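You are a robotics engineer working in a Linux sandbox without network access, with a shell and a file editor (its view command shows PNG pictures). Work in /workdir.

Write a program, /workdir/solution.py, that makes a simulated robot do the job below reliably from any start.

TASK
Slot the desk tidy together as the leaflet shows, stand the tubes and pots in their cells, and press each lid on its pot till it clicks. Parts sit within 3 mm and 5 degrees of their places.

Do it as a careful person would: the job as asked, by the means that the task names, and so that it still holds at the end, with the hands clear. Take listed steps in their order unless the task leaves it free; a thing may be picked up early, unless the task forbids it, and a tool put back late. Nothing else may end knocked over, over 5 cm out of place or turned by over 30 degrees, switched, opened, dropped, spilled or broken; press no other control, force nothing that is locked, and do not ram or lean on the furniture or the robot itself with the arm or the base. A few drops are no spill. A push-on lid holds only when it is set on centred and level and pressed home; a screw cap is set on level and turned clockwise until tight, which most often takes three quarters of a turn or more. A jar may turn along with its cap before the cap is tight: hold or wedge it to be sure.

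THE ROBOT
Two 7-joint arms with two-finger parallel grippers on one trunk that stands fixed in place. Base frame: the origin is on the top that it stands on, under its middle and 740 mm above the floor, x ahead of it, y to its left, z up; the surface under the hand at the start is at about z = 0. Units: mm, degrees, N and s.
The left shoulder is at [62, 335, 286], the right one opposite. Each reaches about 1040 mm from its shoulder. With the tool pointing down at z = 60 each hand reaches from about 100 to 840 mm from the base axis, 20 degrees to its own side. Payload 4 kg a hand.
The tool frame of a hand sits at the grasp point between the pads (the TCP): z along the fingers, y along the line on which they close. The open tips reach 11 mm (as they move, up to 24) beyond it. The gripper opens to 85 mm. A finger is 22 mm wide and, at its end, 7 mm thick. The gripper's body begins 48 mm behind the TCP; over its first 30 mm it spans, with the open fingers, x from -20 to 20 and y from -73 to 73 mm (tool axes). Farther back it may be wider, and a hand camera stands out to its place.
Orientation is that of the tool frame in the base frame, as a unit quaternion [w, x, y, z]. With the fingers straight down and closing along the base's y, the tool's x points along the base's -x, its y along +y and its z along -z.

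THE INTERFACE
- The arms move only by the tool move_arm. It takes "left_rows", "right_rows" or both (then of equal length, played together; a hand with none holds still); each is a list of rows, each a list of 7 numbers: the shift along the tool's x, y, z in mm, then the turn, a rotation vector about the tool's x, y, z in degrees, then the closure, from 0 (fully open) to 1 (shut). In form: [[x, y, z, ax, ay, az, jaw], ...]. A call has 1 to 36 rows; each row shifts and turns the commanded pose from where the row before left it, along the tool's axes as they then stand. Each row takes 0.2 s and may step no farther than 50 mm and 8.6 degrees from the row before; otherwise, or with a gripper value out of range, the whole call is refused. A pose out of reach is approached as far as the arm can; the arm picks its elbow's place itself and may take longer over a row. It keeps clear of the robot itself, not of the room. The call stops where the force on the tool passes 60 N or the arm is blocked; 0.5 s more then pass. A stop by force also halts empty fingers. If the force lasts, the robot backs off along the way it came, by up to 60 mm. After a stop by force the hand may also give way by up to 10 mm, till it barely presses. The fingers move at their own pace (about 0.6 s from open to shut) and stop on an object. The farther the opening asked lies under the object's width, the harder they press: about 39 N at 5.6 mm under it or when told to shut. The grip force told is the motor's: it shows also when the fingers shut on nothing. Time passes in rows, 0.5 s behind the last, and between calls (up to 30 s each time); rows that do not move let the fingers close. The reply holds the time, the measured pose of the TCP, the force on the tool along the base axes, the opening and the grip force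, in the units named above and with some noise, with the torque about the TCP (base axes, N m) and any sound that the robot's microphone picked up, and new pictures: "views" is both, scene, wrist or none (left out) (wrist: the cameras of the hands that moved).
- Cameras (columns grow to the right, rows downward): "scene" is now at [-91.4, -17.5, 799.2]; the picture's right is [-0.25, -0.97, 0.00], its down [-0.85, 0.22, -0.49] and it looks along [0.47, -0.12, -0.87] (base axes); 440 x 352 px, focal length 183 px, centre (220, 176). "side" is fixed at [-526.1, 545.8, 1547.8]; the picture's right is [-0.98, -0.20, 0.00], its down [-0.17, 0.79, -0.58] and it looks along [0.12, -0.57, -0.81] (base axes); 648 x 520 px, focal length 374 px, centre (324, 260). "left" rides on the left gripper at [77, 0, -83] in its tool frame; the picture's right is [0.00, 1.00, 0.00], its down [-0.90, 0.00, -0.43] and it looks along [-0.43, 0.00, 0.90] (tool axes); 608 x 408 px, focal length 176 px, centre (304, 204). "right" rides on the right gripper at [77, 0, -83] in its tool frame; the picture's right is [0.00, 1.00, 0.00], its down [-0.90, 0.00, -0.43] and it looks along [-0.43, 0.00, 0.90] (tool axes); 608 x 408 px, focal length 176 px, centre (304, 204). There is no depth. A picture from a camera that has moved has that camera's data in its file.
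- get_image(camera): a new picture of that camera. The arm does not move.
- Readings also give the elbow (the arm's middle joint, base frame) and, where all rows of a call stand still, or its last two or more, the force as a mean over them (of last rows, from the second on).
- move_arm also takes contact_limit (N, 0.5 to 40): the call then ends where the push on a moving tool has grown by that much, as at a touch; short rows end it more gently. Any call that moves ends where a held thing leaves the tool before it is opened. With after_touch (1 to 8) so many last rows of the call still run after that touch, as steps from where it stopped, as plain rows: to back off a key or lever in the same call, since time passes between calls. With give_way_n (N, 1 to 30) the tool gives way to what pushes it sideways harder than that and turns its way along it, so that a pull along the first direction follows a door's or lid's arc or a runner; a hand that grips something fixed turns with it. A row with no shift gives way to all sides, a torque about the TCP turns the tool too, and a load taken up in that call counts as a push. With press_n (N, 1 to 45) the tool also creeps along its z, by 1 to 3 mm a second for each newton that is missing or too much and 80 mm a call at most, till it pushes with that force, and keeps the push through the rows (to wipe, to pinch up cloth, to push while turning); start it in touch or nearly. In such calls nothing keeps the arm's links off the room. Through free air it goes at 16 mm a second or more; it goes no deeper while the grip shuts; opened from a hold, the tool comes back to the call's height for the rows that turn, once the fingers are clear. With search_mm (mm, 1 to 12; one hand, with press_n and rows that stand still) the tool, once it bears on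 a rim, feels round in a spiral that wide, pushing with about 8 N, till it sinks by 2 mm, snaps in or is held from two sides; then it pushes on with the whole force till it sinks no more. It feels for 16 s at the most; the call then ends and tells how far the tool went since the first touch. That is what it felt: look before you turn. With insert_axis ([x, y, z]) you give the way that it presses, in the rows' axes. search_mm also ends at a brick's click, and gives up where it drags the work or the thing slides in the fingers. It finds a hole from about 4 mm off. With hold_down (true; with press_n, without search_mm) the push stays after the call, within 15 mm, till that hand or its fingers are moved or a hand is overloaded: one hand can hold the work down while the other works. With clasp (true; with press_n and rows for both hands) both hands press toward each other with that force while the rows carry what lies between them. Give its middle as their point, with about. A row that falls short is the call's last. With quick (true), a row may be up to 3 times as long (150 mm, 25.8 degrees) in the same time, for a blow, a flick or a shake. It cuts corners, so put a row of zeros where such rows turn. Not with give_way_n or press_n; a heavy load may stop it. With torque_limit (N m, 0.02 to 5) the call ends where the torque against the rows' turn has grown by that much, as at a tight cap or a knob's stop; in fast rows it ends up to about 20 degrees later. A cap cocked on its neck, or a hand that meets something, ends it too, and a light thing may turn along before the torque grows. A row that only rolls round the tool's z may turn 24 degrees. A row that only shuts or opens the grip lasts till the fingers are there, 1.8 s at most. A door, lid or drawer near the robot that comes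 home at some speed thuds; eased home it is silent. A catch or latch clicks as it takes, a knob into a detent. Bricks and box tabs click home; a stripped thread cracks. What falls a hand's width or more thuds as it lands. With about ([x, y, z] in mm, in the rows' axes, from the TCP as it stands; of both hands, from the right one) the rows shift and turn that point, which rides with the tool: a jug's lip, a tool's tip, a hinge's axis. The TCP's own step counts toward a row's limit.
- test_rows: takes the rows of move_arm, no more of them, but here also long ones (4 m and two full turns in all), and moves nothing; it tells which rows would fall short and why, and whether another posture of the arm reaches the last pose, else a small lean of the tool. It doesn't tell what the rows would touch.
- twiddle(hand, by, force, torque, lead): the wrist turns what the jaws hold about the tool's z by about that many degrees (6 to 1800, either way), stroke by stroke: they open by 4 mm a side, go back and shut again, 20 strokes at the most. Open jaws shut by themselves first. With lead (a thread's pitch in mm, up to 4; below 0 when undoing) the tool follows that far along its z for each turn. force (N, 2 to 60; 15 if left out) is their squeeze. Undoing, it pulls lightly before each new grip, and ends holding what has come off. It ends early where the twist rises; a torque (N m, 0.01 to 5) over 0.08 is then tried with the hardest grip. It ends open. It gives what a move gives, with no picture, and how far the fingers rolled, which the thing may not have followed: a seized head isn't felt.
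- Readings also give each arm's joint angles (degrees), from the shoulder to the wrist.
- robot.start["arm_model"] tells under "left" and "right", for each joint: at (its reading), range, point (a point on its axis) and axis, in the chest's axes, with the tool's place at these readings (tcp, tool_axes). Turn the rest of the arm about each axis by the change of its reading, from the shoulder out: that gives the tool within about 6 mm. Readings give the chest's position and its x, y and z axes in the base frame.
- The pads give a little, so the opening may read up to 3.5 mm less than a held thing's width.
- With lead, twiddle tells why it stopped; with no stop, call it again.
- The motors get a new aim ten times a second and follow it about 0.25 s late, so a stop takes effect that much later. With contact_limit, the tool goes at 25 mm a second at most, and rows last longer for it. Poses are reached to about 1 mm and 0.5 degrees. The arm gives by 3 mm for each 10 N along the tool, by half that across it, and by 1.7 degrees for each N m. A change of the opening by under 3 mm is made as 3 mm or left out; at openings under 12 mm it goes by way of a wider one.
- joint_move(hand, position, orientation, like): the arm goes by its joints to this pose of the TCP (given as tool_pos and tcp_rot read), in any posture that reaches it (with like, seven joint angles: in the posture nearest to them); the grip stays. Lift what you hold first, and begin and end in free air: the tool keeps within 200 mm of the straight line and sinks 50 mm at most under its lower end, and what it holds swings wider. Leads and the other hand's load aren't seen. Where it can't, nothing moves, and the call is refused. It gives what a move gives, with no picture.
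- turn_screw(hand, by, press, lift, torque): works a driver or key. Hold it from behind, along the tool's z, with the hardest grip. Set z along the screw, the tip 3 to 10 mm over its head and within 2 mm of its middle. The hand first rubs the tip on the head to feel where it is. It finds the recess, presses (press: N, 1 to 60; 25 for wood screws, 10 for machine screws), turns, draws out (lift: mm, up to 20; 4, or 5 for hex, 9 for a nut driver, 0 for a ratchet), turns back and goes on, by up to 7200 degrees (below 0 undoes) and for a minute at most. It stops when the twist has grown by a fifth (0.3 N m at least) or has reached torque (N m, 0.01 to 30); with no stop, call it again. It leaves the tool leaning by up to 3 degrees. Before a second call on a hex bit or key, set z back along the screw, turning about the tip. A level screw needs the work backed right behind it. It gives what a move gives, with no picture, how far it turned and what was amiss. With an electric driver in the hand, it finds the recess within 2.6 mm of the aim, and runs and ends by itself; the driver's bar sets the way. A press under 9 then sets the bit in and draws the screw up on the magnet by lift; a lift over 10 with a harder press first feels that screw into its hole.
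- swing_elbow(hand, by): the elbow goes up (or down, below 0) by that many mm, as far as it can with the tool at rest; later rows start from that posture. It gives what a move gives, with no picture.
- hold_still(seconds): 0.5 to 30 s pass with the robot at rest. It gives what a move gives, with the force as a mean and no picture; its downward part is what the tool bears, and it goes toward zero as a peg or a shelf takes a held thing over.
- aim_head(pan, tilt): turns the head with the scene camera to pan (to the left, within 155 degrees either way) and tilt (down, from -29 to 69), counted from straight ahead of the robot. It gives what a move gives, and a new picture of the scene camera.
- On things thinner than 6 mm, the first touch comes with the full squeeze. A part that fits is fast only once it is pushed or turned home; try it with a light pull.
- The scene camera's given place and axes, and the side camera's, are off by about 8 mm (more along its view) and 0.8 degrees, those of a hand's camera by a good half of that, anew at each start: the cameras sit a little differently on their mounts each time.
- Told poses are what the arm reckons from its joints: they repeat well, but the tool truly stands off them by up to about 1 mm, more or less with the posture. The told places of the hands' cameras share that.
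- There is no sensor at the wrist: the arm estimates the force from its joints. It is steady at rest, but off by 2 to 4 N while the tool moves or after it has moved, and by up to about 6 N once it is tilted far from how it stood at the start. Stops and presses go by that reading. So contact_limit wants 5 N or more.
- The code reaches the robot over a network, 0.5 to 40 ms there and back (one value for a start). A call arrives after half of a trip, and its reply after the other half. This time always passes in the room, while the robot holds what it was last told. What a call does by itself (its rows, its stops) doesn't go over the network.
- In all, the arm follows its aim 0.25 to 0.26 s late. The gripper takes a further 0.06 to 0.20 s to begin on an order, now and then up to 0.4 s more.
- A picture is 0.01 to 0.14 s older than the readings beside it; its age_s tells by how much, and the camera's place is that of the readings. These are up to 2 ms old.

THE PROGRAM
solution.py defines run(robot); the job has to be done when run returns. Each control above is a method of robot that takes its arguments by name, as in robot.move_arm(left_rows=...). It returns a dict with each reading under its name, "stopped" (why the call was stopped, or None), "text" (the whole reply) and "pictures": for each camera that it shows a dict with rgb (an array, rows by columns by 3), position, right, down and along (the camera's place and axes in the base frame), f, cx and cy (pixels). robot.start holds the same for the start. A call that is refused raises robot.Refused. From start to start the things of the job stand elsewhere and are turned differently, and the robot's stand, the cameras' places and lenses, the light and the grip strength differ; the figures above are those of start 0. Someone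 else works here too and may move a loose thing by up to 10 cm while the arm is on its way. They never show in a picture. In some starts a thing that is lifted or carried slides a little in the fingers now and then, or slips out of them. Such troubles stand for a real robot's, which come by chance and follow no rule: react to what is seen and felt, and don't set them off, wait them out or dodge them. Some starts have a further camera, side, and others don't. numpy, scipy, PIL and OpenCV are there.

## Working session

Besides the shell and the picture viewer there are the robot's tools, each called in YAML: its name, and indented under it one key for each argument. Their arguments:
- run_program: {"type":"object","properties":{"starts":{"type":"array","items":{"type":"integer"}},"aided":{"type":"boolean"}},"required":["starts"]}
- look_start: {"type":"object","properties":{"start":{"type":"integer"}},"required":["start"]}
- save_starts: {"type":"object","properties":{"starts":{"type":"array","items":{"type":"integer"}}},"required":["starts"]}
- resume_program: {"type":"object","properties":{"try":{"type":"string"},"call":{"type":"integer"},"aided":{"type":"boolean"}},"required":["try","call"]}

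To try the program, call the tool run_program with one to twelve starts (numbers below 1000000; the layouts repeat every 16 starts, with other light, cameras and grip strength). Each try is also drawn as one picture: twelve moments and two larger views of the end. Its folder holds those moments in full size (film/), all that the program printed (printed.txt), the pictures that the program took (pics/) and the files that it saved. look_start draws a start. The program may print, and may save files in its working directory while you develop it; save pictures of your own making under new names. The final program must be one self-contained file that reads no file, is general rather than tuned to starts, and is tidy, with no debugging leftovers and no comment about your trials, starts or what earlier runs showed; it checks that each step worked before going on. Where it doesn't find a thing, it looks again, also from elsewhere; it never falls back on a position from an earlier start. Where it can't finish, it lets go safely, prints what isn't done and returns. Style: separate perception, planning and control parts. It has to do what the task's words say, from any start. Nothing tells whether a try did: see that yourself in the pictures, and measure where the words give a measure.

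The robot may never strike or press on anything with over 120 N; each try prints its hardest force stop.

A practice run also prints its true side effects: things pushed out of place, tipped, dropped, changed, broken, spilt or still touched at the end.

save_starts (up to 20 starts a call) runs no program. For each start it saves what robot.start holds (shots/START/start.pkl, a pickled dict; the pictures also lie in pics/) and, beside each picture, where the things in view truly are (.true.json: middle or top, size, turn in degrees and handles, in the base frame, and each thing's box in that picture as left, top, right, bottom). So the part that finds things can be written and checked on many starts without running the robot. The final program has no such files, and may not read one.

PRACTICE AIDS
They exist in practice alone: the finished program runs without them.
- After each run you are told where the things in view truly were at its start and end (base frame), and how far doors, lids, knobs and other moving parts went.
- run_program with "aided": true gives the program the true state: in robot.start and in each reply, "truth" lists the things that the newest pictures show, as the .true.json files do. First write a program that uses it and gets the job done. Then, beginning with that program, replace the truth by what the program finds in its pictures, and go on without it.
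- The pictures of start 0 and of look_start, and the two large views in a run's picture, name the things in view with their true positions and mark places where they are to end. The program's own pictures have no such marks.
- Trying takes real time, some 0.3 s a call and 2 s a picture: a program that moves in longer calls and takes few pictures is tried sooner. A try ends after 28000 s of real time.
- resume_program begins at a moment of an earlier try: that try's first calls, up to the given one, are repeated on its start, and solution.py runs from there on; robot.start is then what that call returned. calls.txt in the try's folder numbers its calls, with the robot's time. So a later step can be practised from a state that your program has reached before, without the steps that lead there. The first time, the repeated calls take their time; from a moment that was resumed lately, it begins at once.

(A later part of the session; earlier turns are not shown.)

```bash
cd /workdir; cat dev/src/50_job.py; cat dev/rec.py dev/drops.py
```

```text
class Stuck(Exception):
    """The job can't be finished."""


class Dropped(Exception):
    """The held part has left the fingers."""


SURE = 0.28
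CENTRED = 1.3


class Job:
    def __init__(self, robot):
        self.arms = [Arm(robot, "right"), Arm(robot, "left")]
        self.scene = Scene()
        self.hold = None

    # ----- getting about -----

    def use(self, arm):
        if arm is not self.arm:
            self.go(survey_poses(self.arm)[1])
            self.arm = arm

    def go(self, goal, height=LOOKING_HEIGHT):
        stopped = self.arm.travel(goal, height, self.hold.grasp.pos[2] if self.hold else 0.0)
        self.check_hold()
        if stopped:
            raise Stuck(f"the {self.arm.side} arm didn't get through ({stopped})")

    def check_hold(self):
        if self.hold and self.arm.opening < self.hold.part.width / 2:
            raise Dropped

    def views_from(self, poses):
        views = []
        for pose in poses:
            self.go(pose)
            views.append(self.arm.look())
        return views

    def overview(self, place, distance=300.0):
        """Views of a place from three sides."""
        if not self.hold:
            self.arm.asked = FULL_OPENING
        return self.views_from(overview_poses(self.arm, place, distance))

    # ----- finding things -----

    def survey(self):
        """Finds the base, sets each hand's camera true on it, and finds the parts."""
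        self.arms[1].swing_to(survey_poses(self.arms[1])[1])
        self.arms[0].swing_to(survey_poses(self.arms[0])[0][0])
        views, close_views = [], []
        for arm in self.arms:
            self.use(arm)
            own = self.views_from(survey_poses(arm)[0])
            close_views += self.set_camera_true(own)
            for view in own:
                view.remount(arm.mount)
            views += own
        for rack in RACKS:
            self.locate_rack(rack, views, close_views)
        for part in TUBES + POTS + LIDS:
            sighting = find_round(views, part, Area(*TABLE), self.scene)
            note('found', part, sighting)
            if sighting.sureness > SURE:
                self.scene.loose[part] = sighting.pose

    def set_camera_true(self, views):
        for _ in range(3):
            base = max((find_bare_base(view) for view in views), key=Fit.count)
            if base.share() > 0.6 and base.count() > 150:
                close_views = self.views_from(calibration_poses(self.arm, base.pose))
                mount, fit = calibrate(close_views, base.pose)
                note('calibrated', mount, fit)
                if fit.share() > 0.7 and front_redness(close_views, fit.pose) > 0.1:
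                    self.arm.mount, self.scene.base = mount, fit.pose
                    return close_views
            views = self.overview(np.array([250.0, 0.0, 0.0]), 420.0)
        raise Stuck("the base was not found")

    def locate_rack(self, rack, views, close_views):
        for _ in range(2):
            fit = find_rack(views, close_views, rack, self.scene.base)
            note('rack', rack, fit)
            if fit.count(FLUTES) > 60 and fit.share() > 0.3:
                self.scene.racks[rack] = fit.pose
                self.scene.loose.update({panel: fit.pose @ rack.seat(panel) for panel in rack.panels})
                return
            views, close_views = self.overview(np.array([380.0, 50.0, 0.0]), 380.0), []
        raise Stuck(f"the {rack.name} was not found")

    def search_for(self, part):
        """Looks for a cup or a lid round where it last was, and then all over the table."""
        last = self.scene.loose.pop(part, None)
        rounds = [[last.pos]] if last else []
        for places in rounds + [[np.array([330.0, y, 0.0]) for y in (-230.0, 130.0)]]:
            views = []
            for place in places:
                self.use(min(self.arms, key=lambda arm: np.linalg.norm(arm.shoulder - place) - 250.0 * (arm is self.arm)))
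                views += self.overview(place * [1, 1, 0], 380.0)
            sighting = find_round(views, part, Area(*TABLE), self.scene)
            note('searched', part, sighting)
            if sighting.sureness > SURE:
                self.scene.loose[part] = sighting.pose
                return
        raise Stuck(f"the {part.name} was not found")

    def sight(self, part, views, sure=SURE):
        """Where the views show a loose part, about where it was; None if it isn't there."""
        scene = self.scene
        if isinstance(part, Panel):
            rack = next(rack for rack in RACKS if part in rack.panels)
            fit = fit_rack(views, rack, scene.racks[rack], [panel for panel in rack.panels if panel in scene.loose])
            seat = fit.pose @ rack.seat(part) if fit.share() > 0.4 else scene.loose[part]
            own = fit_standing_panel(views, part, seat)
            note('confirm', part, fit, own)
            return seat if own.share() > 0.25 else None
        sighting = sight_round(views, part, scene.loose[part], scene.solids(but=[part]))
        if sighting.sureness <= sure:
            sighting = find_round(views[-1:], part, around(scene.loose[part].pos, 130.0), scene)
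        note('confirm', part, sighting)
        return sighting.pose if sighting.sureness > sure else None

    def track(self, trifle=0.0):
        """Looks how the held part sits in the fingers, and where the tidy is; a shift under `trifle` is ignored."""
        view = self.arm.look()
        self.check_hold()
        scene, blockers = self.scene, []
        if self.hold:
            self.hold.update(view)
            blockers = [self.hold.solid(view.tool)]
        fit = fit_tidy([view], scene, scene.base, blockers)
        note('track', self, fit)
        if fit.share() < 0.45:
            fit = find_tidy([view], scene, blockers)
            note('refound', self, fit)
        if fit.share() >= 0.45 and fit.count() > 25 and apart(fit.pose, scene.base) >= trifle:
            scene.base = fit_tidy([view], scene, fit.pose, blockers, (2, 2), grid_only=True).pose
        return view

    # ----- taking a part -----

    def take(self, part):
        """Grips the part where it stands.  Returns the plan for it."""
        scene = self.scene
        for _ in range(5):
            if part not in scene.loose:
                self.search_for(part)
            found = plans(part, scene.base @ part.home, scene, self.arms, self.arm)
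            if not found:
                break
            plan, planned_at = found[0], scene.loose[part]
            note('plan', part, plan)
            self.use(plan.arm)
            arm = self.arm

            def grip_pose():
                return spun(scene.loose[part], plan.spin_from) @ plan.grasp

            arm.asked = approach_opening(part)
            self.go(grip_pose().at_height(LOOKING_HEIGHT))
            views = [arm.look()]
            seen = self.sight(part, views)
            if not seen:
                if isinstance(part, Panel):
                    raise Stuck(f"the {part.name} is not in its rack")
                self.search_for(part)
                continue
            scene.loose[part] = seen
            if apart(seen, planned_at) > 8.0:
                continue
            goal = grip_pose()
            above = goal.shifted(28.0 * UP)
            arm.move(above)
            arm.settle(above)
            touched = arm.guide(above, straight(above, goal, 5.0), contact_limit=8.0)
            still = self.sight(part, (views if isinstance(part, Panel) else []) + [arm.look()], SURE / 2)
            if still and not touched and apart(still, seen) < 4.0:
                arm.grip(gripping_opening(part))
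                note('grip', self)
                if abs(arm.opening - part.width) < 2.5:
                    taken = spun(scene.loose.pop(part), plan.spin_from).inverse() @ arm.pose
                    taken.pos[0 if isinstance(part, Panel) else 1] = 0.0
                    self.hold = Hold(part, taken, taken, arm.look())
                    return plan
            note('missed', self, touched)
            arm.grip(approach_opening(part))
            arm.move(arm.aim.at_height(LOOKING_HEIGHT))
        raise Stuck(f"the {part.name} could not be taken")

    # ----- fitting a part -----

    def tool_for(self, pose):
        """The tool's pose that brings the held part to a pose in the base's frame."""
        return self.scene.base @ pose @ self.hold.grasp

    def misplacement(self, target):
        """How far the held part is off the target: a shift in the base's axes, and the tilt."""
        pose = self.scene.base.inverse() @ self.hold.pose(self.arm.pose)
        return pose.pos - target.pos, math.degrees(math.acos(min(1.0, pose.rot[2, 2])))

    def carry_over(self, target):
        """Carries the held part to above its place, and looks there how things stand."""
        height = TALLEST + 15.0 + self.hold.grasp.pos[2]
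        for _ in range(3):
            goal = self.tool_for(target).at_height(height)
            self.go(goal, height)
            self.track()
            if apart(self.tool_for(target), goal) < 15.0:
                break

    def hover(self, pose):
        """Brings the held part exactly to a pose in the base's frame, after a last look.  Returns the tool's pose."""
        for _ in range(3):
            self.carry_over(pose)
            self.arm.move(self.tool_for(pose.shifted(UP)))
            before = self.scene.base
            self.track(trifle=5.0)
            if self.scene.base is before:
                break
        goal = self.tool_for(pose)
        self.arm.move(goal)
        self.arm.settle(goal, 0.3)
        self.check_hold()
        return goal

    def seated(self, target):
        """Whether the held part has gone all the way down, and a panel level too."""
        self.hold.update(self.arm.look())
        self.check_hold()
        shift, tilt = self.misplacement(target)
        note('seated', self, shift, tilt)
        return shift[2] < 2.2 and tilt < 2.0 if isinstance(self.hold.part, Panel) else shift[2] < 15.0

    def slot_sloping(self, panel, target):
        for aside in (0.0, 0.0, 1.5, -1.5, 3.0, -3.0):
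            dip, rest = tilt_in(panel, self.hold, aside)
            start = self.hover(dip[0])
            trim = start.inverse() @ self.arm.aim
            if not self.arm.follow([self.tool_for(pose) @ trim for pose in dip[1:]], contact_limit=6.0):
                self.arm.follow([self.tool_for(pose) @ trim for pose in rest], contact_limit=8.0)
                if self.seated(target):
                    return True
            note('retry', self)
            self.arm.move(self.arm.aim.shifted(14.0 * UP), 4.0)
        return False

    def lower_in(self, part, target):
        for aside in ((0, 0), (0, 0), (1, 0), (-1, 0), (0, 1), (0, -1)):
            pose = target @ level(*(1.5 if isinstance(part, Panel) else 4.0) * np.array(aside), 0.0)
            start = self.hover(pose.shifted(entry_height(part) * UP))
            self.arm.guide(start, straight(start, self.tool_for(pose.shifted(-5.0 * UP)), 4.0), contact_limit=8.0)
            if self.seated(target):
                return True
            self.arm.move(self.arm.aim.at_height(start.pos[2]), 8.0)
        return False

    def press_on(self, lid, target):
        for _ in range(3):
            pose = Pose(self.scene.fitted[lid.pot].pos + (lid.pot.height - PLUG) * UP, target.rot)
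            start = self.hover(pose.shifted(entry_height(lid) * UP))
            self.arm.guide(start, straight(start, self.tool_for(pose.shifted(-3.0 * UP)), 2.0), contact_limit=8.0)
            self.check_hold()
            note('touch', self, self.misplacement(pose))
            for options in ({}, {"search_mm": 5.0}):
                clicked = self.arm.press(28.0, **options)
                note('press', self, self.misplacement(pose))
                if clicked:
                    return True
            self.arm.move(self.arm.aim.at_height(start.pos[2]), 4.0)
        return False

    def let_go(self, part):
        """Opens the fingers and draws back.  Returns where the tool stood, in the base's frame."""
        self.hold = None
        self.arm.grip(release_opening(part))
        stood = self.scene.base.inverse() @ self.arm.pose
        self.arm.move(self.arm.aim.shifted(25.0 * UP), 8.0)
        self.arm.move(self.arm.aim.at_height(LOOKING_HEIGHT + 20.0))
        return stood

    def inspect(self, part):
        """Looks straight down on a fitted part.  Returns its pose in the base's frame; None if it isn't at its place."""
        scene = self.scene
        self.go(overhead(self.arm, (scene.base @ part.home).apply(part.height * UP)))
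        views = [self.track()]
        guess, blockers = scene.base @ part.home, scene.solids(but=[part])
        if isinstance(part, Panel):
            fit = fit_standing_panel(views, part, guess, blockers)
        else:
            fit = fit_round(views, part, guess, blockers, (6, 3, 2))
        pose = scene.base.inverse() @ fit.pose
        note('inspect', self, part, fit, pose)
        return pose if fit.share() > 0.4 else None

    def centre(self, part, stood):
        """Shifts a cup, or a pot by its lid's knob, to the middle of its cell.

        It is gripped again just where the tool stood when it was let go, so only the shift need be exact."""
        for tries_left in range(3, -1, -1):
            pose = self.inspect(part)
            if not pose:
                raise Stuck(f"the {part.name} is not in its place")
            self.scene.fitted[part] = pose
            if apart(pose, part.home) < CENTRED or not tries_left:
                return
            arm, tool = self.arm, self.scene.base @ stood
            above = tool.shifted(28.0 * UP)
            self.go(above)
            arm.settle(above, 0.3)
            arm.guide(above, straight(above, tool, 5.0), contact_limit=8.0)
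            arm.settle(tool, 0.3)
            arm.grip(gripping_opening(part))
            shift = self.scene.base.rot @ (part.home.pos - pose.pos)
            arm.follow([arm.aim.shifted(2.0 * UP), *[arm.aim.shifted(2.0 * UP + shift)] * 2, arm.aim.shifted(shift)])
            note('shifted', self, shift)
            stood = self.let_go(part)

    def install(self, part):
        plan = self.take(part)
        target = spun(part.home, plan.spin_to)
        self.arm.move(self.arm.aim.shifted(15.0 * UP), 5.0)
        fitting = self.slot_sloping if part in SLOPING else self.press_on if part in LIDS else self.lower_in
        if not fitting(part, target):
            raise Stuck(f"the {part.name} would not go in")
        stood = self.let_go(part)
        self.scene.fitted[part] = part.home
        if isinstance(part, Panel):
            self.inspect(part)
        else:
            self.centre(part, stood)

    def do(self):
        self.survey()
        for part in PARTS:
            try:
                self.install(part)
            except Dropped:
                note('DROPPED', self)
                self.scene.loose[part] = self.hold.pose(self.arm.pose).at_height(0.0)
                self.hold = None
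                self.overview(self.scene.loose[part].pos)
                note('lies', self, part)
                if isinstance(part, Panel):
                    raise Stuck("dropped")
                self.search_for(part)
                self.install(part)
        for part in TUBES + LIDS:
            self.inspect(part)
        self.go(survey_poses(self.arm)[1])


def run(robot):
    job = Job(robot)
    try:
        job.do()
    except Stuck as trouble:
        print("Not finished:", trouble)


# ---- development recorder ----
import pickle as _pk, sys as _sys, time as _tm
np.set_printoptions(precision=1,suppress=True,linewidth=200)
_S={'truth':[], 'n':0, 'time':0}
_LOGF=open('log.txt','w')
def log(*a):
    print(f"{_S['time']:.0f} v{_S['n']-1}",*a,file=_LOGF,flush=True)
_look=Arm.look
def _rec_look(self,*a,**k):
    v=_look(self,*a,**k)
    f=_sys._getframe(1); tags=[]
    while f and len(tags)<4: tags.append(f.f_code.co_name); f=f.f_back
    _S['truth']=self.reply.get('truth') or []; _S['n']+=1; _S['time']=self.reply['time']
    with open('views.pkl','ab') as fh:
        _pk.dump(dict(tag='<'.join(tags),side=self.side,rgb=v.rgb.astype(np.uint8),f=v.focal,tool=(v.tool.pos,v.tool.rot),opening=v.opening,
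                  mount=(self.mount.pos,self.mount.rot),time=self.reply['time'],truth=self.reply.get('truth')),fh)
    return v
Arm.look=_rec_look
def _extra(r): return [l[:170] for l in r['text'].split('\n') if l.strip() and not l.startswith(('left_','right_','time','chest','head','left joints','right joints','stopped','pictures'))]
def _short(s): return s and ('TOUCH' if 'changed by as much' in s else s[-90:])
_follow=Arm.follow
def _rec_follow(self,poses,**o):
    s=_follow(self,poses,**o); _S['time']=self.reply['time']
    e=_extra(self.reply) if 'views' not in o else [l for l in _extra(self.reply) if 'heard' in l]
    if (s and 'changed by as much' not in s) or e: log('   !',_short(s),e,self.pose.pos,self.joints.round())
    return s
Arm.follow=_rec_follow
_sw=Arm.swing_to
def _rec_sw(self,goal):
    j=self.joints; t=self.reply['time']; _sw(self,goal)
    if abs(self.joints[2])>12 or self.reply['stopped'] or self.reply['time']==t: log('   swing',j.round(),'->',self.joints.round(),self.pose.pos-goal.pos,round(self.reply['time']-t,1),self.reply['stopped'])
Arm.swing_to=_rec_sw
_NAME={p:p.name.replace(' tube',' pen tube').replace(' pot',' little pot' if p in POTS else ' pot') for p in PARTS}
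for _p in SLOPING: _NAME[_p]='sloping panel'
def _tr(name,near=None):
    T=[t for t in _S['truth'] if t['name']==name]
    if near is not None: T.sort(key=lambda t:np.linalg.norm(np.array(t['centre'])-near))
    return T[0] if T else None
def _mid(p): return np.array([0,0,36.5 if p in SLOPING else p.height/2])
def _err(p,pose):
    t=pose and _tr(_NAME[p],pose.apply(_mid(p)))
    return f"err{pose.local(t['centre'])-_mid(p)} tilt{t['tilt']}" if t else ''
def _berr(pose):
    t=_tr('grooved base')
    return f"berr{pose.local(t['centre'])[:2]} {wrap(t['yaw']-pose.yaw):.1f}" if t else ''
def _fit(f): return f"s{f.share():.2f} n{f.count()} fl{f.count(FLUTES)}"
def _arm(j): a=j.arm; return f"{a.pose.pos} F{a.force} op{a.opening} {_short(a.reply['stopped']) or ''}"
def _held(j):
    h=j.hold
    if not h: return ''
    d=h.taken@h.grasp.inverse(); sl=np.r_[d.apply(_mid(h.part))-_mid(h.part),turn_vector(d.rot)]
    return (f"SLIP{sl} " if np.abs(sl).max()>.01 else '')+'held '+_err(h.part,h.pose(j.arm.pose))
def note(tag,*a):
    if tag in('found','searched') or (tag=='confirm' and len(a)==2): log(' ',tag,a[0].name,f"{a[1].sureness:.2f}",a[1].pose and a[1].pose.pos[:2],_err(a[0],a[1].pose))
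    elif tag=='confirm': log(' ',tag,_fit(a[1]),'own',_fit(a[2]),_err(a[0],a[2].pose))
    elif tag=='calibrated': d=CAMERA_MOUNT.inverse()@a[0]; log(tag,d.pos,turn_vector(d.rot),_fit(a[1]),a[1].pose.pos,_berr(a[1].pose))
    elif tag=='rack': log(tag,a[1].pose.pos,round(a[1].pose.yaw,1),_fit(a[1]))
    elif tag in('track','refound'): log(' ',tag,_fit(a[1]),'moved',a[0].scene.base.local(a[1].pose.pos)[:2],_berr(a[1].pose),_held(a[0]))
    elif tag=='plan': q=a[1]; log('PART',a[0].name,q.arm.side,round(q.cost),q.grasp.pos,round(math.degrees(math.acos(-q.grasp.rot[2,2]))),q.spin_from,q.spin_to)
    elif tag=='seated': log(' ',tag,a[1],round(a[2],1),_arm(a[0]),_held(a[0]))
    elif tag=='inspect':
        j,p,f,pose=a; t=_tr(_NAME[p],f.pose.apply(_mid(p))); b=_tr('grooved base')
        log(' ',tag,p.name,_fit(f),(pose.pos-p.home.pos)[:2],t and b and f"TRUE{level(*b['centre'][:2],0,b['yaw']).local(t['centre'])-p.home.apply(_mid(p))} tilt{t['tilt']}")
    elif tag=='lies': log(tag,_tr(_NAME[a[1]],a[0].arm.pose.pos*[1,1,0]),[t for t in _S['truth'] if t['tilt']>5])
    else: log(' ',tag,*[_arm(x) if isinstance(x,Job) else x for x in a])
_run=run
def run(robot):
    try: _run(robot)
    finally: log('END'); print('time',_S['time'],'views',_S['n'])


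def run(robot):
    job=Job(robot); job.survey(); sc=job.scene
    seed=int(abs(robot.start['left_tool_pos'][0])*10+abs(robot.start['right_tool_pos'][1])*70); rng=np.random.default_rng(seed)
    k=int(rng.integers(4))
    def drop(part):
        plan=job.take(part); a=job.arm
        a.move(a.aim.shifted(15.0*UP),5.0)
        h=TALLEST+15+job.hold.grasp.pos[2]
        R=route(a,job.tool_for(spun(part.home,plan.spin_to)).at_height(h),h)
        n=int(rng.choice([0,1,1,2,2,3,len(R)//2+1,len(R)-1]))
        rows=a._rows(R[:n+2])
        for r in rows[n:]: r[6]=1-(part.width+8)/85
        a.asked=part.width+8
        a.reply=robot.move_arm(**{a.side+'_rows':rows[:36]}); a.aim=a.pose
        look(part,n)
    def look(part,n):
        a=job.arm; place=a.pose.pos*[1,1,0]; job.hold=None
        log('EVENT drop',part.name,n,a.pose.pos)
        job.overview(place,300.)
        T=[t for t in _S['truth'] if t['name']==_NAME[part]]
        T.sort(key=lambda t:(-min(t['tilt'],8),np.linalg.norm(np.array(t['centre'])-place)))
        log('EVENT lies',T[:1])
        if T: job.overview(np.array(T[0]['centre'])*[1,1,0],220.)
        with open('scenes.pkl','ab') as fh:
            _pk.dump(dict(part=part.name,n=_S['n'],place=place,base=(sc.base.pos,sc.base.rot),racks=[(p.pos,p.rot) for p in sc.racks.values()],
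              loose={p.name:(q.pos,q.rot) for p,q in sc.loose.items()},fitted=[p.name for p in sc.fitted],truth=T[:1]),fh)
    todo=[(p,0) for p in SLOPING[:k]]+[(SLOPING[k],1),(SLOTTED[0],1),((TUBES+POTS)[rng.integers(6)],1),(LIDS[rng.integers(2)],1)]
    for part,d in todo:
        try: drop(part) if d else job.install(part)
        except Dropped: look(part,'natural')
        except Stuck as e:
            log('EVENT stuck',e); job.hold=None; job.arm.grip(60.); job.arm.move(job.arm.aim.at_height(200))
```

```bash
cd /workdir; cat > dev/final.sh <<'E'
#!/bin/bash
cd /workdir; cat dev/src/*.py | grep -v '^ *note(' > solution.py; python3 -c "import ast;ast.parse(open('solution.py').read())" && wc -l solution.py; python3 -m pyflakes solution.py 2>/dev/null
E
chmod +x dev/final.sh; dev/final.sh; cat dev/dv.py dev/t.py dev/ed.py dev/sm.sh; ls runs | tail -20
```

```text
1558 solution.py
import sys,pickle,glob,numpy as np,cv2,types,os
sys.path.insert(0,'/workdir/dev')
src=''.join(open(f).read() for f in sorted(glob.glob('/workdir/dev/src/*.py')))
open('/tmp/sol_mod.py','w').write(src); sys.path.insert(0,'/tmp')
from sol_mod import *
from vt import save
np.set_printoptions(precision=2,suppress=True,linewidth=200)
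def rundir(n):
    if isinstance(n,tuple): return sorted(glob.glob(f'/workdir/runs/{int(n[0]):03d}_start{n[1]}'))[0]
    if isinstance(n,str): return sorted(glob.glob(f'/workdir/runs/*_start{n}'))[-1]
    return sorted(glob.glob(f'/workdir/runs/{int(n):03d}_*'))[0]
def truth(s):
    import json
    return {(t['name'] if t['name']!='sloping panel' else f"sl{i}"):t for i,t in enumerate(json.load(open(f'/workdir/shots/{s%16}/pics/000_scene.true.json'))['things'])}
def views(n,mount=None):
    out=[]
    with open(rundir(n)+'/views.pkl','rb') as fh:
        while True:
            try: d=pickle.load(fh)
            except EOFError: break
            v=View(dict(rgb=d['rgb'],f=d['f'],cx=304,cy=204),Pose(*d['tool']),d['opening'],Pose(*d['mount']))
            v.tag,v.side,v.time,v.truth=d['tag'],d['side'],d['time'],d['truth']; out.append(v)
    for s in('left','right'):
        vs=[v for v in out if v.side==s]
        for v in vs: v.remount(vs[-1].mount)
    return out
def pic(v,sc=1.5,crop=None,gain=1,pts=(),mask=False,text=None):
    im=v.rgb.copy()
    if gain!=1: im=255*(im/255)**(1/gain)
    if mask: im[v.free==0]=im[v.free==0]*[1,.6,.6]+[40,0,0]
    x0,y0,x1,y1=crop or (0,0,608,408)
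    im=np.clip(cv2.resize(im[y0:y1,x0:x1],None,fx=sc,fy=sc,interpolation=cv2.INTER_CUBIC),0,255).astype(np.uint8)
    for P,col in pts:
        P=np.asarray(P,float)
        if not len(P): continue
        q=v.project(P) if P.shape[-1]==3 else P
        for a in q.reshape(-1,2):
            if np.abs(a).max()<3000: cv2.circle(im,(int(((a[0]+.5-x0)*sc-.5)*16),int(((a[1]+.5-y0)*sc-.5)*16)),16,col,-1,cv2.LINE_AA,4)
    if text: cv2.putText(im,str(text),(3,14),0,0.5,(255,255,0),1)
    return im
def flat(v,frame,ur,vr,res=4,gain=1,grid=10):
    a=np.arange(ur[0],ur[1],1/res);b=np.arange(vr[1],vr[0],-1/res)
    P=frame.apply(np.stack(np.broadcast_arrays(a[None],b[:,None],0.),-1))
    im=np.clip(v.pick(v.rgb,v.project(P),cv2.INTER_CUBIC),0,255)
    im=(255*(im/255.)**(1/gain)).astype(np.uint8)
    if grid:
        for g in range(int(np.ceil(ur[0]/grid))*grid,int(ur[1]),grid):
            c=int((g-ur[0])*res); cv2.putText(im,str(g),(c-10,12),0,0.33,(0,255,255),1)
            for h in range(int(np.ceil(vr[0]/grid))*grid,int(vr[1]),grid):
                r=int((vr[1]-h)*res); cv2.circle(im,(c,r),1,(0,255,255),-1)
        for h in range(int(np.ceil(vr[0]/grid))*grid,int(vr[1]),grid):
            r=int((vr[1]-h)*res); cv2.putText(im,str(h),(2,r+4),0,0.33,(0,255,255),1)
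    return im
from dv import *
import re
def scene_at(run,i):
    sc=Scene(); 
    for l in open(rundir(run)+'/log.txt'):
        m=re.match(r'\d+ v(\d+)\s+inspect (.*?) s\d',l)
        if m and int(m[1])<=i:
            p=next(p for p in PARTS if p.name==m[2]); sc.fitted[p]=p.home
    return sc
if __name__=='__main__':
  for run in [(13,35),(13,34),(13,39)]:
    V=views(run)
    for side in('left','right'):
      idx=[i for i,v in enumerate(V) if v.side==side and i>65 and (v.tag.startswith('track<install') and v.opening>20 or v.tag.startswith('views_from<overview<do'))]
      for i in idx:
        v=V[i]; sc=scene_at(run,i)
        t=[t for t in v.truth if t['name']=='grooved base']
        if not t: continue
        sc.base=level(*t[0]['centre'][:2],0,t[0]['yaw'])
        bl=sc.solids(); pan=[(p,p.home) for p in sc.fitted if isinstance(p,Panel)]
        a=fit_edges([v],tidy_edges(sc),sc.base,(3,3,0,0,0,1),(4,3,2),bl)
        b=fit_edges([v],None,sc.base,(3,3,0,0,0,1),(4,3,2),bl,panels=pan)
        c=fit_edges([v],None,sc.base,(3,3,3,0,0,1),(4,3,2),bl,panels=pan)
        print(run[1],side[0],i,'cam',sc.base.local(v.camera.pos).round(),'edges',a.count(),sc.base.local(a.pose.pos)[:2].round(1),'flutes',b.count(),sc.base.local(b.pose.pos)[:2].round(1),'free z',sc.base.local(c.pose.pos).round(1))
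S='/workdir/dev/src/'
import glob
def sub(f,a,b,n=1):
    f=glob.glob(S+f+'*')[0] if not f.startswith('/') else f
    s=open(f).read(); assert s.count(a)>=1,(f,a); assert n==0 or s.count(a)==1,('many',f,a); open(f,'w').write(s.replace(a,b))
def cut(f,a,b,new=''):
    """replace from the start of a up to (not including) b"""
    f=glob.glob(S+f+'*')[0] if not f.startswith('/') else f
    s=open(f).read(); assert s.count(a)==1,(f,a,s.count(a)); i=s.index(a); j=len(s) if b is None else s.index(b,i+1); open(f,'w').write(s[:i]+new+s[j:])
#!/bin/bash
# notable lines of all logs of a run number
cd /workdir
for d in runs/$1*; do n=$(basename $d); echo "== $n $(cat $d/printed.txt | tr '\n' ' ' | cut -c1-200)"; dev/lg.sh $n | awk '/PART/{p=$0; sub(/.*PART /,"",p); split(p,a," (left|right)"); part=a[1]} /!|SLIP|retry|missed|DROP|refound|searched|shifted|swing|lies|EVENT/ && !/heard: snap/ {print "[" part "] " $0}' | cut -c1-${2:-190}; done
012_start16
012_start20
012_start21
012_start28
013_start33
013_start34
013_start35
013_start39
014_start40
014_start41
014_start42
014_start43
015_start44
015_start45
015_start46
015_start47
015_start48
015_start49
015_start50
015_start51
```

run_program:
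  starts: [52,53,54,55]

```text
start 52: the program ran to its end; ended at 321 s after 182 calls; force stops 0; side effects: none; picture: runs/016_start52/film.png
truly, at the start (base frame, mm): grooved base middle [170.0, -32.0, 8.0], turned 75.0 degrees; sloping panel middle [355.0, 263.0, 43.0], turned -90.0 degrees; sloping panel middle [355.0, 229.0, 43.0], turned -90.0 degrees; sloping panel middle [355.0, 195.0, 43.0], turned -90.0 degrees; sloping panel middle [355.0, 161.0, 43.0], turned -90.0 degrees; low slotted panel middle [436.0, 0.0, 23.0], turned -90.0 degrees; medium slotted panel middle [470.0, 0.0, 30.0], turned -90.0 degrees; tall slotted panel middle [504.0, 0.0, 37.0], turned -90.0 degrees; blue pen tube middle [572.0, -292.0, 56.0], turned 44.0 degrees; teal pen tube middle [426.0, -278.0, 50.0], turned -140.0 degrees; purple pen tube middle [469.0, -201.0, 44.0], turned 31.0 degrees; red little pot middle [362.0, -192.0, 31.0], turned -88.0 degrees; orange little pot middle [166.0, -218.0, 31.0], turned -76.0 degrees; yellow little pot middle [336.0, -301.0, 31.0], turned 115.0 degrees; red pot lid middle [159.0, 185.0, 13.0], turned -42.0 degrees; orange pot lid middle [328.0, 83.0, 13.0], turned -105.0 degrees
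truly, at the end (base frame, mm): grooved base middle [168.0, -30.0, 8.0], turned 75.0 degrees; sloping panel middle [146.0, -112.0, 44.0], turned 75.0 degrees; sloping panel middle [161.0, -58.0, 44.0], turned 75.0 degrees; sloping panel middle [176.0, -4.0, 44.0], turned 75.0 degrees; sloping panel middle [190.0, 51.0, 44.0], turned 75.0 degrees; low slotted panel middle [436.0, 0.0, 23.0], turned -90.0 degrees; medium slotted panel middle [470.0, 0.0, 30.0], turned -90.0 degrees; tall slotted panel middle [114.0, -16.0, 46.0], turned 75.0 degrees; blue pen tube middle [572.0, -292.0, 56.0], turned 44.0 degrees; teal pen tube middle [426.0, -278.0, 50.0], turned -140.0 degrees; purple pen tube middle [469.0, -201.0, 44.0], turned 31.0 degrees; red little pot middle [362.0, -192.0, 31.0], turned -88.0 degrees; orange little pot middle [166.0, -218.0, 31.0], turned -76.0 degrees; yellow little pot middle [336.0, -301.0, 31.0], turned 115.0 degrees; red pot lid middle [159.0, 185.0, 13.0], turned -42.0 degrees; orange pot lid middle [328.0, 83.0, 13.0], turned -105.0 degrees
Not finished: dropped

start 53: the program ran to its end; ended at 679 s after 501 calls; force stops 0; side effects: none; picture: runs/016_start53/film.png
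truly, at the start (base frame, mm): grooved base middle [294.0, -76.0, 8.0], turned -80.0 degrees; sloping panel middle [355.0, 213.0, 43.0], turned -90.0 degrees; sloping panel middle [355.0, 179.0, 43.0], turned -90.0 degrees; sloping panel middle [355.0, 145.0, 43.0], turned -90.0 degrees; sloping panel middle [355.0, 111.0, 43.0], turned -90.0 degrees; low slotted panel middle [436.0, -50.0, 23.0], turned -90.0 degrees; medium slotted panel middle [470.0, -50.0, 30.0], turned -90.0 degrees; tall slotted panel middle [504.0, -50.0, 37.0], turned -90.0 degrees; blue pen tube middle [541.0, -334.0, 56.0], turned -15.0 degrees; teal pen tube middle [359.0, -345.0, 50.0], turned -7.0 degrees; purple pen tube middle [72.0, -109.0, 44.0], turned -91.0 degrees; red little pot middle [458.0, -256.0, 31.0], turned 55.0 degrees; orange little pot middle [143.0, -115.0, 31.0], turned -1.0 degrees; yellow little pot middle [201.0, -262.0, 31.0], turned 2.0 degrees; red pot lid middle [172.0, 111.0, 13.0], turned 89.0 degrees; orange pot lid middle [573.0, 229.0, 13.0], turned -156.0 degrees
truly, at the end (base frame, mm): grooved base middle [299.0, -77.0, 8.0], turned -80.0 degrees; sloping panel middle [284.0, 5.0, 44.0], turned -80.0 degrees; sloping panel middle [294.0, -50.0, 44.0], turned -80.0 degrees; sloping panel middle [304.0, -105.0, 44.0], turned -80.0 degrees; sloping panel middle [313.0, -160.0, 44.0], turned -80.0 degrees; low slotted panel middle [243.0, -87.0, 32.0], turned -80.0 degrees; medium slotted panel middle [299.0, -77.0, 39.0], turned -80.0 degrees; tall slotted panel middle [354.0, -68.0, 46.0], turned -80.0 degrees; blue pen tube middle [317.0, -19.0, 71.0], turned 45.0 degrees; teal pen tube middle [325.0, -74.0, 65.0], turned 43.0 degrees; purple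 pen tube middle [336.0, -129.0, 59.0], turned -50.0 degrees; red little pot middle [261.0, -28.0, 46.0], turned 90.0 degrees; orange little pot middle [271.0, -83.0, 46.0], turned 9.0 degrees; yellow little pot middle [281.0, -138.0, 46.0], turned -8.0 degrees; red pot lid middle [261.0, -28.0, 84.0], turned 89.0 degrees; orange pot lid middle [271.0, -83.0, 84.0], turned 154.0 degrees

start 54: the program ran to its end; ended at 795 s after 561 calls; force stops 0; side effects: none; picture: runs/016_start54/film.png
truly, at the start (base frame, mm): grooved base middle [231.0, -17.0, 8.0], turned 109.0 degrees; sloping panel middle [355.0, 263.0, 43.0], turned -90.0 degrees; sloping panel middle [355.0, 229.0, 43.0], turned -90.0 degrees; sloping panel middle [355.0, 195.0, 43.0], turned -90.0 degrees; sloping panel middle [355.0, 161.0, 43.0], turned -90.0 degrees; low slotted panel middle [436.0, 0.0, 23.0], turned -90.0 degrees; medium slotted panel middle [470.0, 0.0, 30.0], turned -90.0 degrees; tall slotted panel middle [504.0, 0.0, 37.0], turned -90.0 degrees; blue pen tube middle [472.0, -148.0, 56.0], turned 179.0 degrees; teal pen tube middle [443.0, -288.0, 50.0], turned 177.0 degrees; purple pen tube middle [351.0, -197.0, 44.0], turned 154.0 degrees; red little pot middle [242.0, -184.0, 31.0], turned -29.0 degrees; orange little pot middle [455.0, -227.0, 31.0], turned 91.0 degrees; yellow little pot middle [352.0, -272.0, 31.0], turned -130.0 degrees; red pot lid middle [32.0, 148.0, 13.0], turned 63.0 degrees; orange pot lid middle [482.0, 302.0, 13.0], turned -156.0 degrees
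truly, at the end (base frame, mm): grooved base middle [226.0, -18.0, 8.0], turned 109.0 degrees; sloping panel middle [254.0, -98.0, 44.0], turned 109.0 degrees; sloping panel middle [236.0, -45.0, 44.0], turned 109.0 degrees; sloping panel middle [217.0, 8.0, 44.0], turned 109.0 degrees; sloping panel middle [199.0, 61.0, 44.0], turned 109.0 degrees; low slotted panel middle [280.0, -1.0, 32.0], turned 109.0 degrees; medium slotted panel middle [227.0, -19.0, 39.0], turned 109.0 degrees; tall slotted panel middle [174.0, -37.0, 46.0], turned 109.0 degrees; blue pen tube middle [219.0, -80.0, 71.0], turned -133.0 degrees; teal pen tube middle [200.0, -26.0, 65.0], turned -125.0 degrees; purple pen tube middle [182.0, 26.0, 59.0], turned -128.0 degrees; red little pot middle [271.0, -63.0, 46.0], turned -81.0 degrees; orange little pot middle [253.0, -10.0, 46.0], turned 130.0 degrees; yellow little pot middle [235.0, 44.0, 46.0], turned -75.0 degrees; red pot lid middle [271.0, -63.0, 84.0], turned 22.0 degrees; orange pot lid middle [253.0, -10.0, 84.0], turned 143.0 degrees

start 55: the program ran to its end; ended at 696 s after 512 calls; force stops 0; side effects: none; picture: runs/016_start55/film.png
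truly, at the start (base frame, mm): grooved base middle [329.0, 15.0, 8.0], turned -93.0 degrees; sloping panel middle [355.0, 263.0, 43.0], turned -90.0 degrees; sloping panel middle [355.0, 229.0, 43.0], turned -90.0 degrees; sloping panel middle [355.0, 195.0, 43.0], turned -90.0 degrees; sloping panel middle [355.0, 161.0, 43.0], turned -90.0 degrees; low slotted panel middle [436.0, 0.0, 23.0], turned -90.0 degrees; medium slotted panel middle [470.0, 0.0, 30.0], turned -90.0 degrees; tall slotted panel middle [504.0, 0.0, 37.0], turned -90.0 degrees; blue pen tube middle [536.0, -222.0, 56.0], turned -73.0 degrees; teal pen tube middle [487.0, -310.0, 50.0], turned 115.0 degrees; purple pen tube middle [89.0, -126.0, 44.0], turned -121.0 degrees; red little pot middle [280.0, -210.0, 31.0], turned 108.0 degrees; orange little pot middle [114.0, -45.0, 31.0], turned -32.0 degrees; yellow little pot middle [430.0, -146.0, 31.0], turned 52.0 degrees; red pot lid middle [181.0, 31.0, 13.0], turned 123.0 degrees; orange pot lid middle [149.0, 143.0, 13.0], turned 175.0 degrees
truly, at the end (base frame, mm): grooved base middle [335.0, 14.0, 8.0], turned -93.0 degrees; sloping panel middle [340.0, 97.0, 44.0], turned -93.0 degrees; sloping panel middle [336.0, 41.0, 44.0], turned -93.0 degrees; sloping panel middle [333.0, -15.0, 44.0], turned -93.0 degrees; sloping panel middle [330.0, -70.0, 44.0], turned -93.0 degrees; low slotted panel middle [279.0, 16.0, 32.0], turned -93.0 degrees; medium slotted panel middle [335.0, 13.0, 39.0], turned -93.0 degrees; tall slotted panel middle [391.0, 10.0, 46.0], turned -93.0 degrees; blue pen tube middle [366.0, 67.0, 71.0], turned -36.0 degrees; teal pen tube middle [363.0, 10.0, 65.0], turned 161.0 degrees; purple pen tube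 middle [359.0, -46.0, 59.0], turned -15.0 degrees; red little pot middle [310.0, 70.0, 46.0], turned -127.0 degrees; orange little pot middle [307.0, 14.0, 46.0], turned -115.0 degrees; yellow little pot middle [304.0, -41.0, 46.0], turned 107.0 degrees; red pot lid middle [310.0, 70.0, 84.0], turned 110.0 degrees; orange pot lid middle [307.0, 14.0, 84.0], turned 151.0 degrees
```

```bash
cd /workdir; ls runs/016_start52 runs/016_start53; ls runs/016_start52/pics | wc -l; tail -22 runs/016_start52/calls.txt | cut -c1-220
```

```text
runs/016_start52:
calls.txt
film
film.png
pics
printed.txt
solution.py

runs/016_start53:
calls.txt
film
film.png
pics
printed.txt
solution.py
114
161 287.1 s move_arm
162 287.8 s move_arm
163 288.9 s move_arm
164 295.2 s move_arm
165 296.0 s move_arm
166 297.5 s move_arm
167 298.2 s move_arm
168 299.4 s move_arm
169 300.1 s move_arm
170 300.9 s move_arm
171 301.6 s move_arm
172 302.3 s move_arm
173 304.2 s move_arm
174 304.9 s move_arm
175 306.6 s move_arm
176 311.9 s joint_move
177 312.8 s move_arm
178 313.5 s move_arm
179 316.4 s move_arm
180 317.1 s move_arm
181 320.0 s move_arm
182 320.7 s move_arm
```

View /workdir/runs/016_start53/film.png

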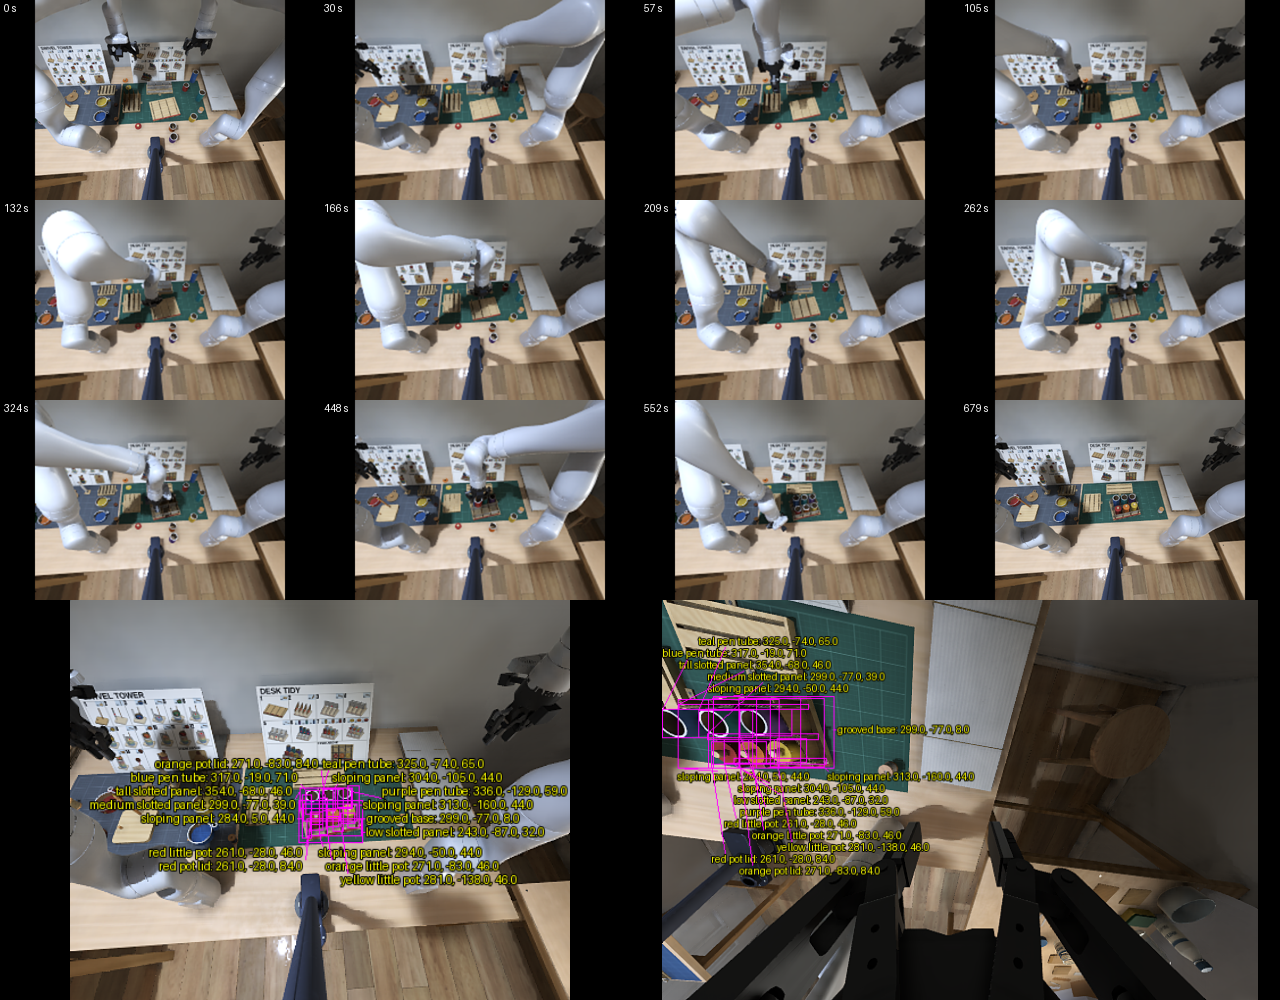

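```bash
cd /workdir; grep -l -E "DROPPED|left the tool" runs/*/log.txt; for f in $(grep -l -E "DROPPED|left the tool" runs/*/log.txt); do echo == $f; grep -B4 -A4 -E "left the tool" $f | cut -c1-330; done; grep -c SLIP runs/01[2-5]*/log.txt
```

```text
runs/014_start43/log.txt
== runs/014_start43/log.txt
200 v36 PART sloping panel 4 left 8 [ 0.   0.  60.3] 0 0.0 0.0
202 v37   confirm s0.97 n169 fl15 own s0.88 n15 fl15 err[0.5 0.9 0.5] tilt0
207 v38   confirm s0.80 n247 fl32 own s0.94 n32 fl32 err[0.8 0.9 0.5] tilt0
209 v38   grip [353.9 111.7  66.2] F[-0.7 -0.9 -1.9] op4.0 
212 v39    ! ow 4 (left hand): the held thing left the tool; the commanded pose is now the measured one [] [354.4 112.  202.1] [ 42.  15.   7. 110.  -2.  55. -34.]
212 v39   DROPPED [354.4 112.  202.1] F[-0.1  0.2 -1.8] op0.0 ow 4 (left hand): the held thing left the tool; the commanded pose is now the measured one
221 v42 lies {'name': 'sloping panel', 'centre': [356.0, 145.0, 18.0], 'size': [4.0, 136.0, 73.0], 'yaw': 126.0, 'tilt': 90, 'foot_top_z': [16.0, 20.0]} [{'name': 'sloping panel', 'centre': [356.0, 145.0, 18.0], 'size': [4.0, 136.0, 73.0], 'yaw': 126.0, 'tilt': 90, 'foot_top_z': [16.0, 20.0]}]
221 v42 END
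runs/013_start33/log.txt:0
runs/013_start34/log.txt:6
runs/013_start35/log.txt:7
runs/013_start39/log.txt:2
runs/014_start40/log.txt:0
runs/014_start41/log.txt:0
runs/014_start42/log.txt:0
runs/014_start43/log.txt:5
runs/015_start44/log.txt:0
runs/015_start45/log.txt:0
runs/015_start46/log.txt:0
runs/015_start47/log.txt:0
runs/015_start48/log.txt:0
runs/015_start49/log.txt:0
runs/015_start50/log.txt:7
runs/015_start51/log.txt:0
```

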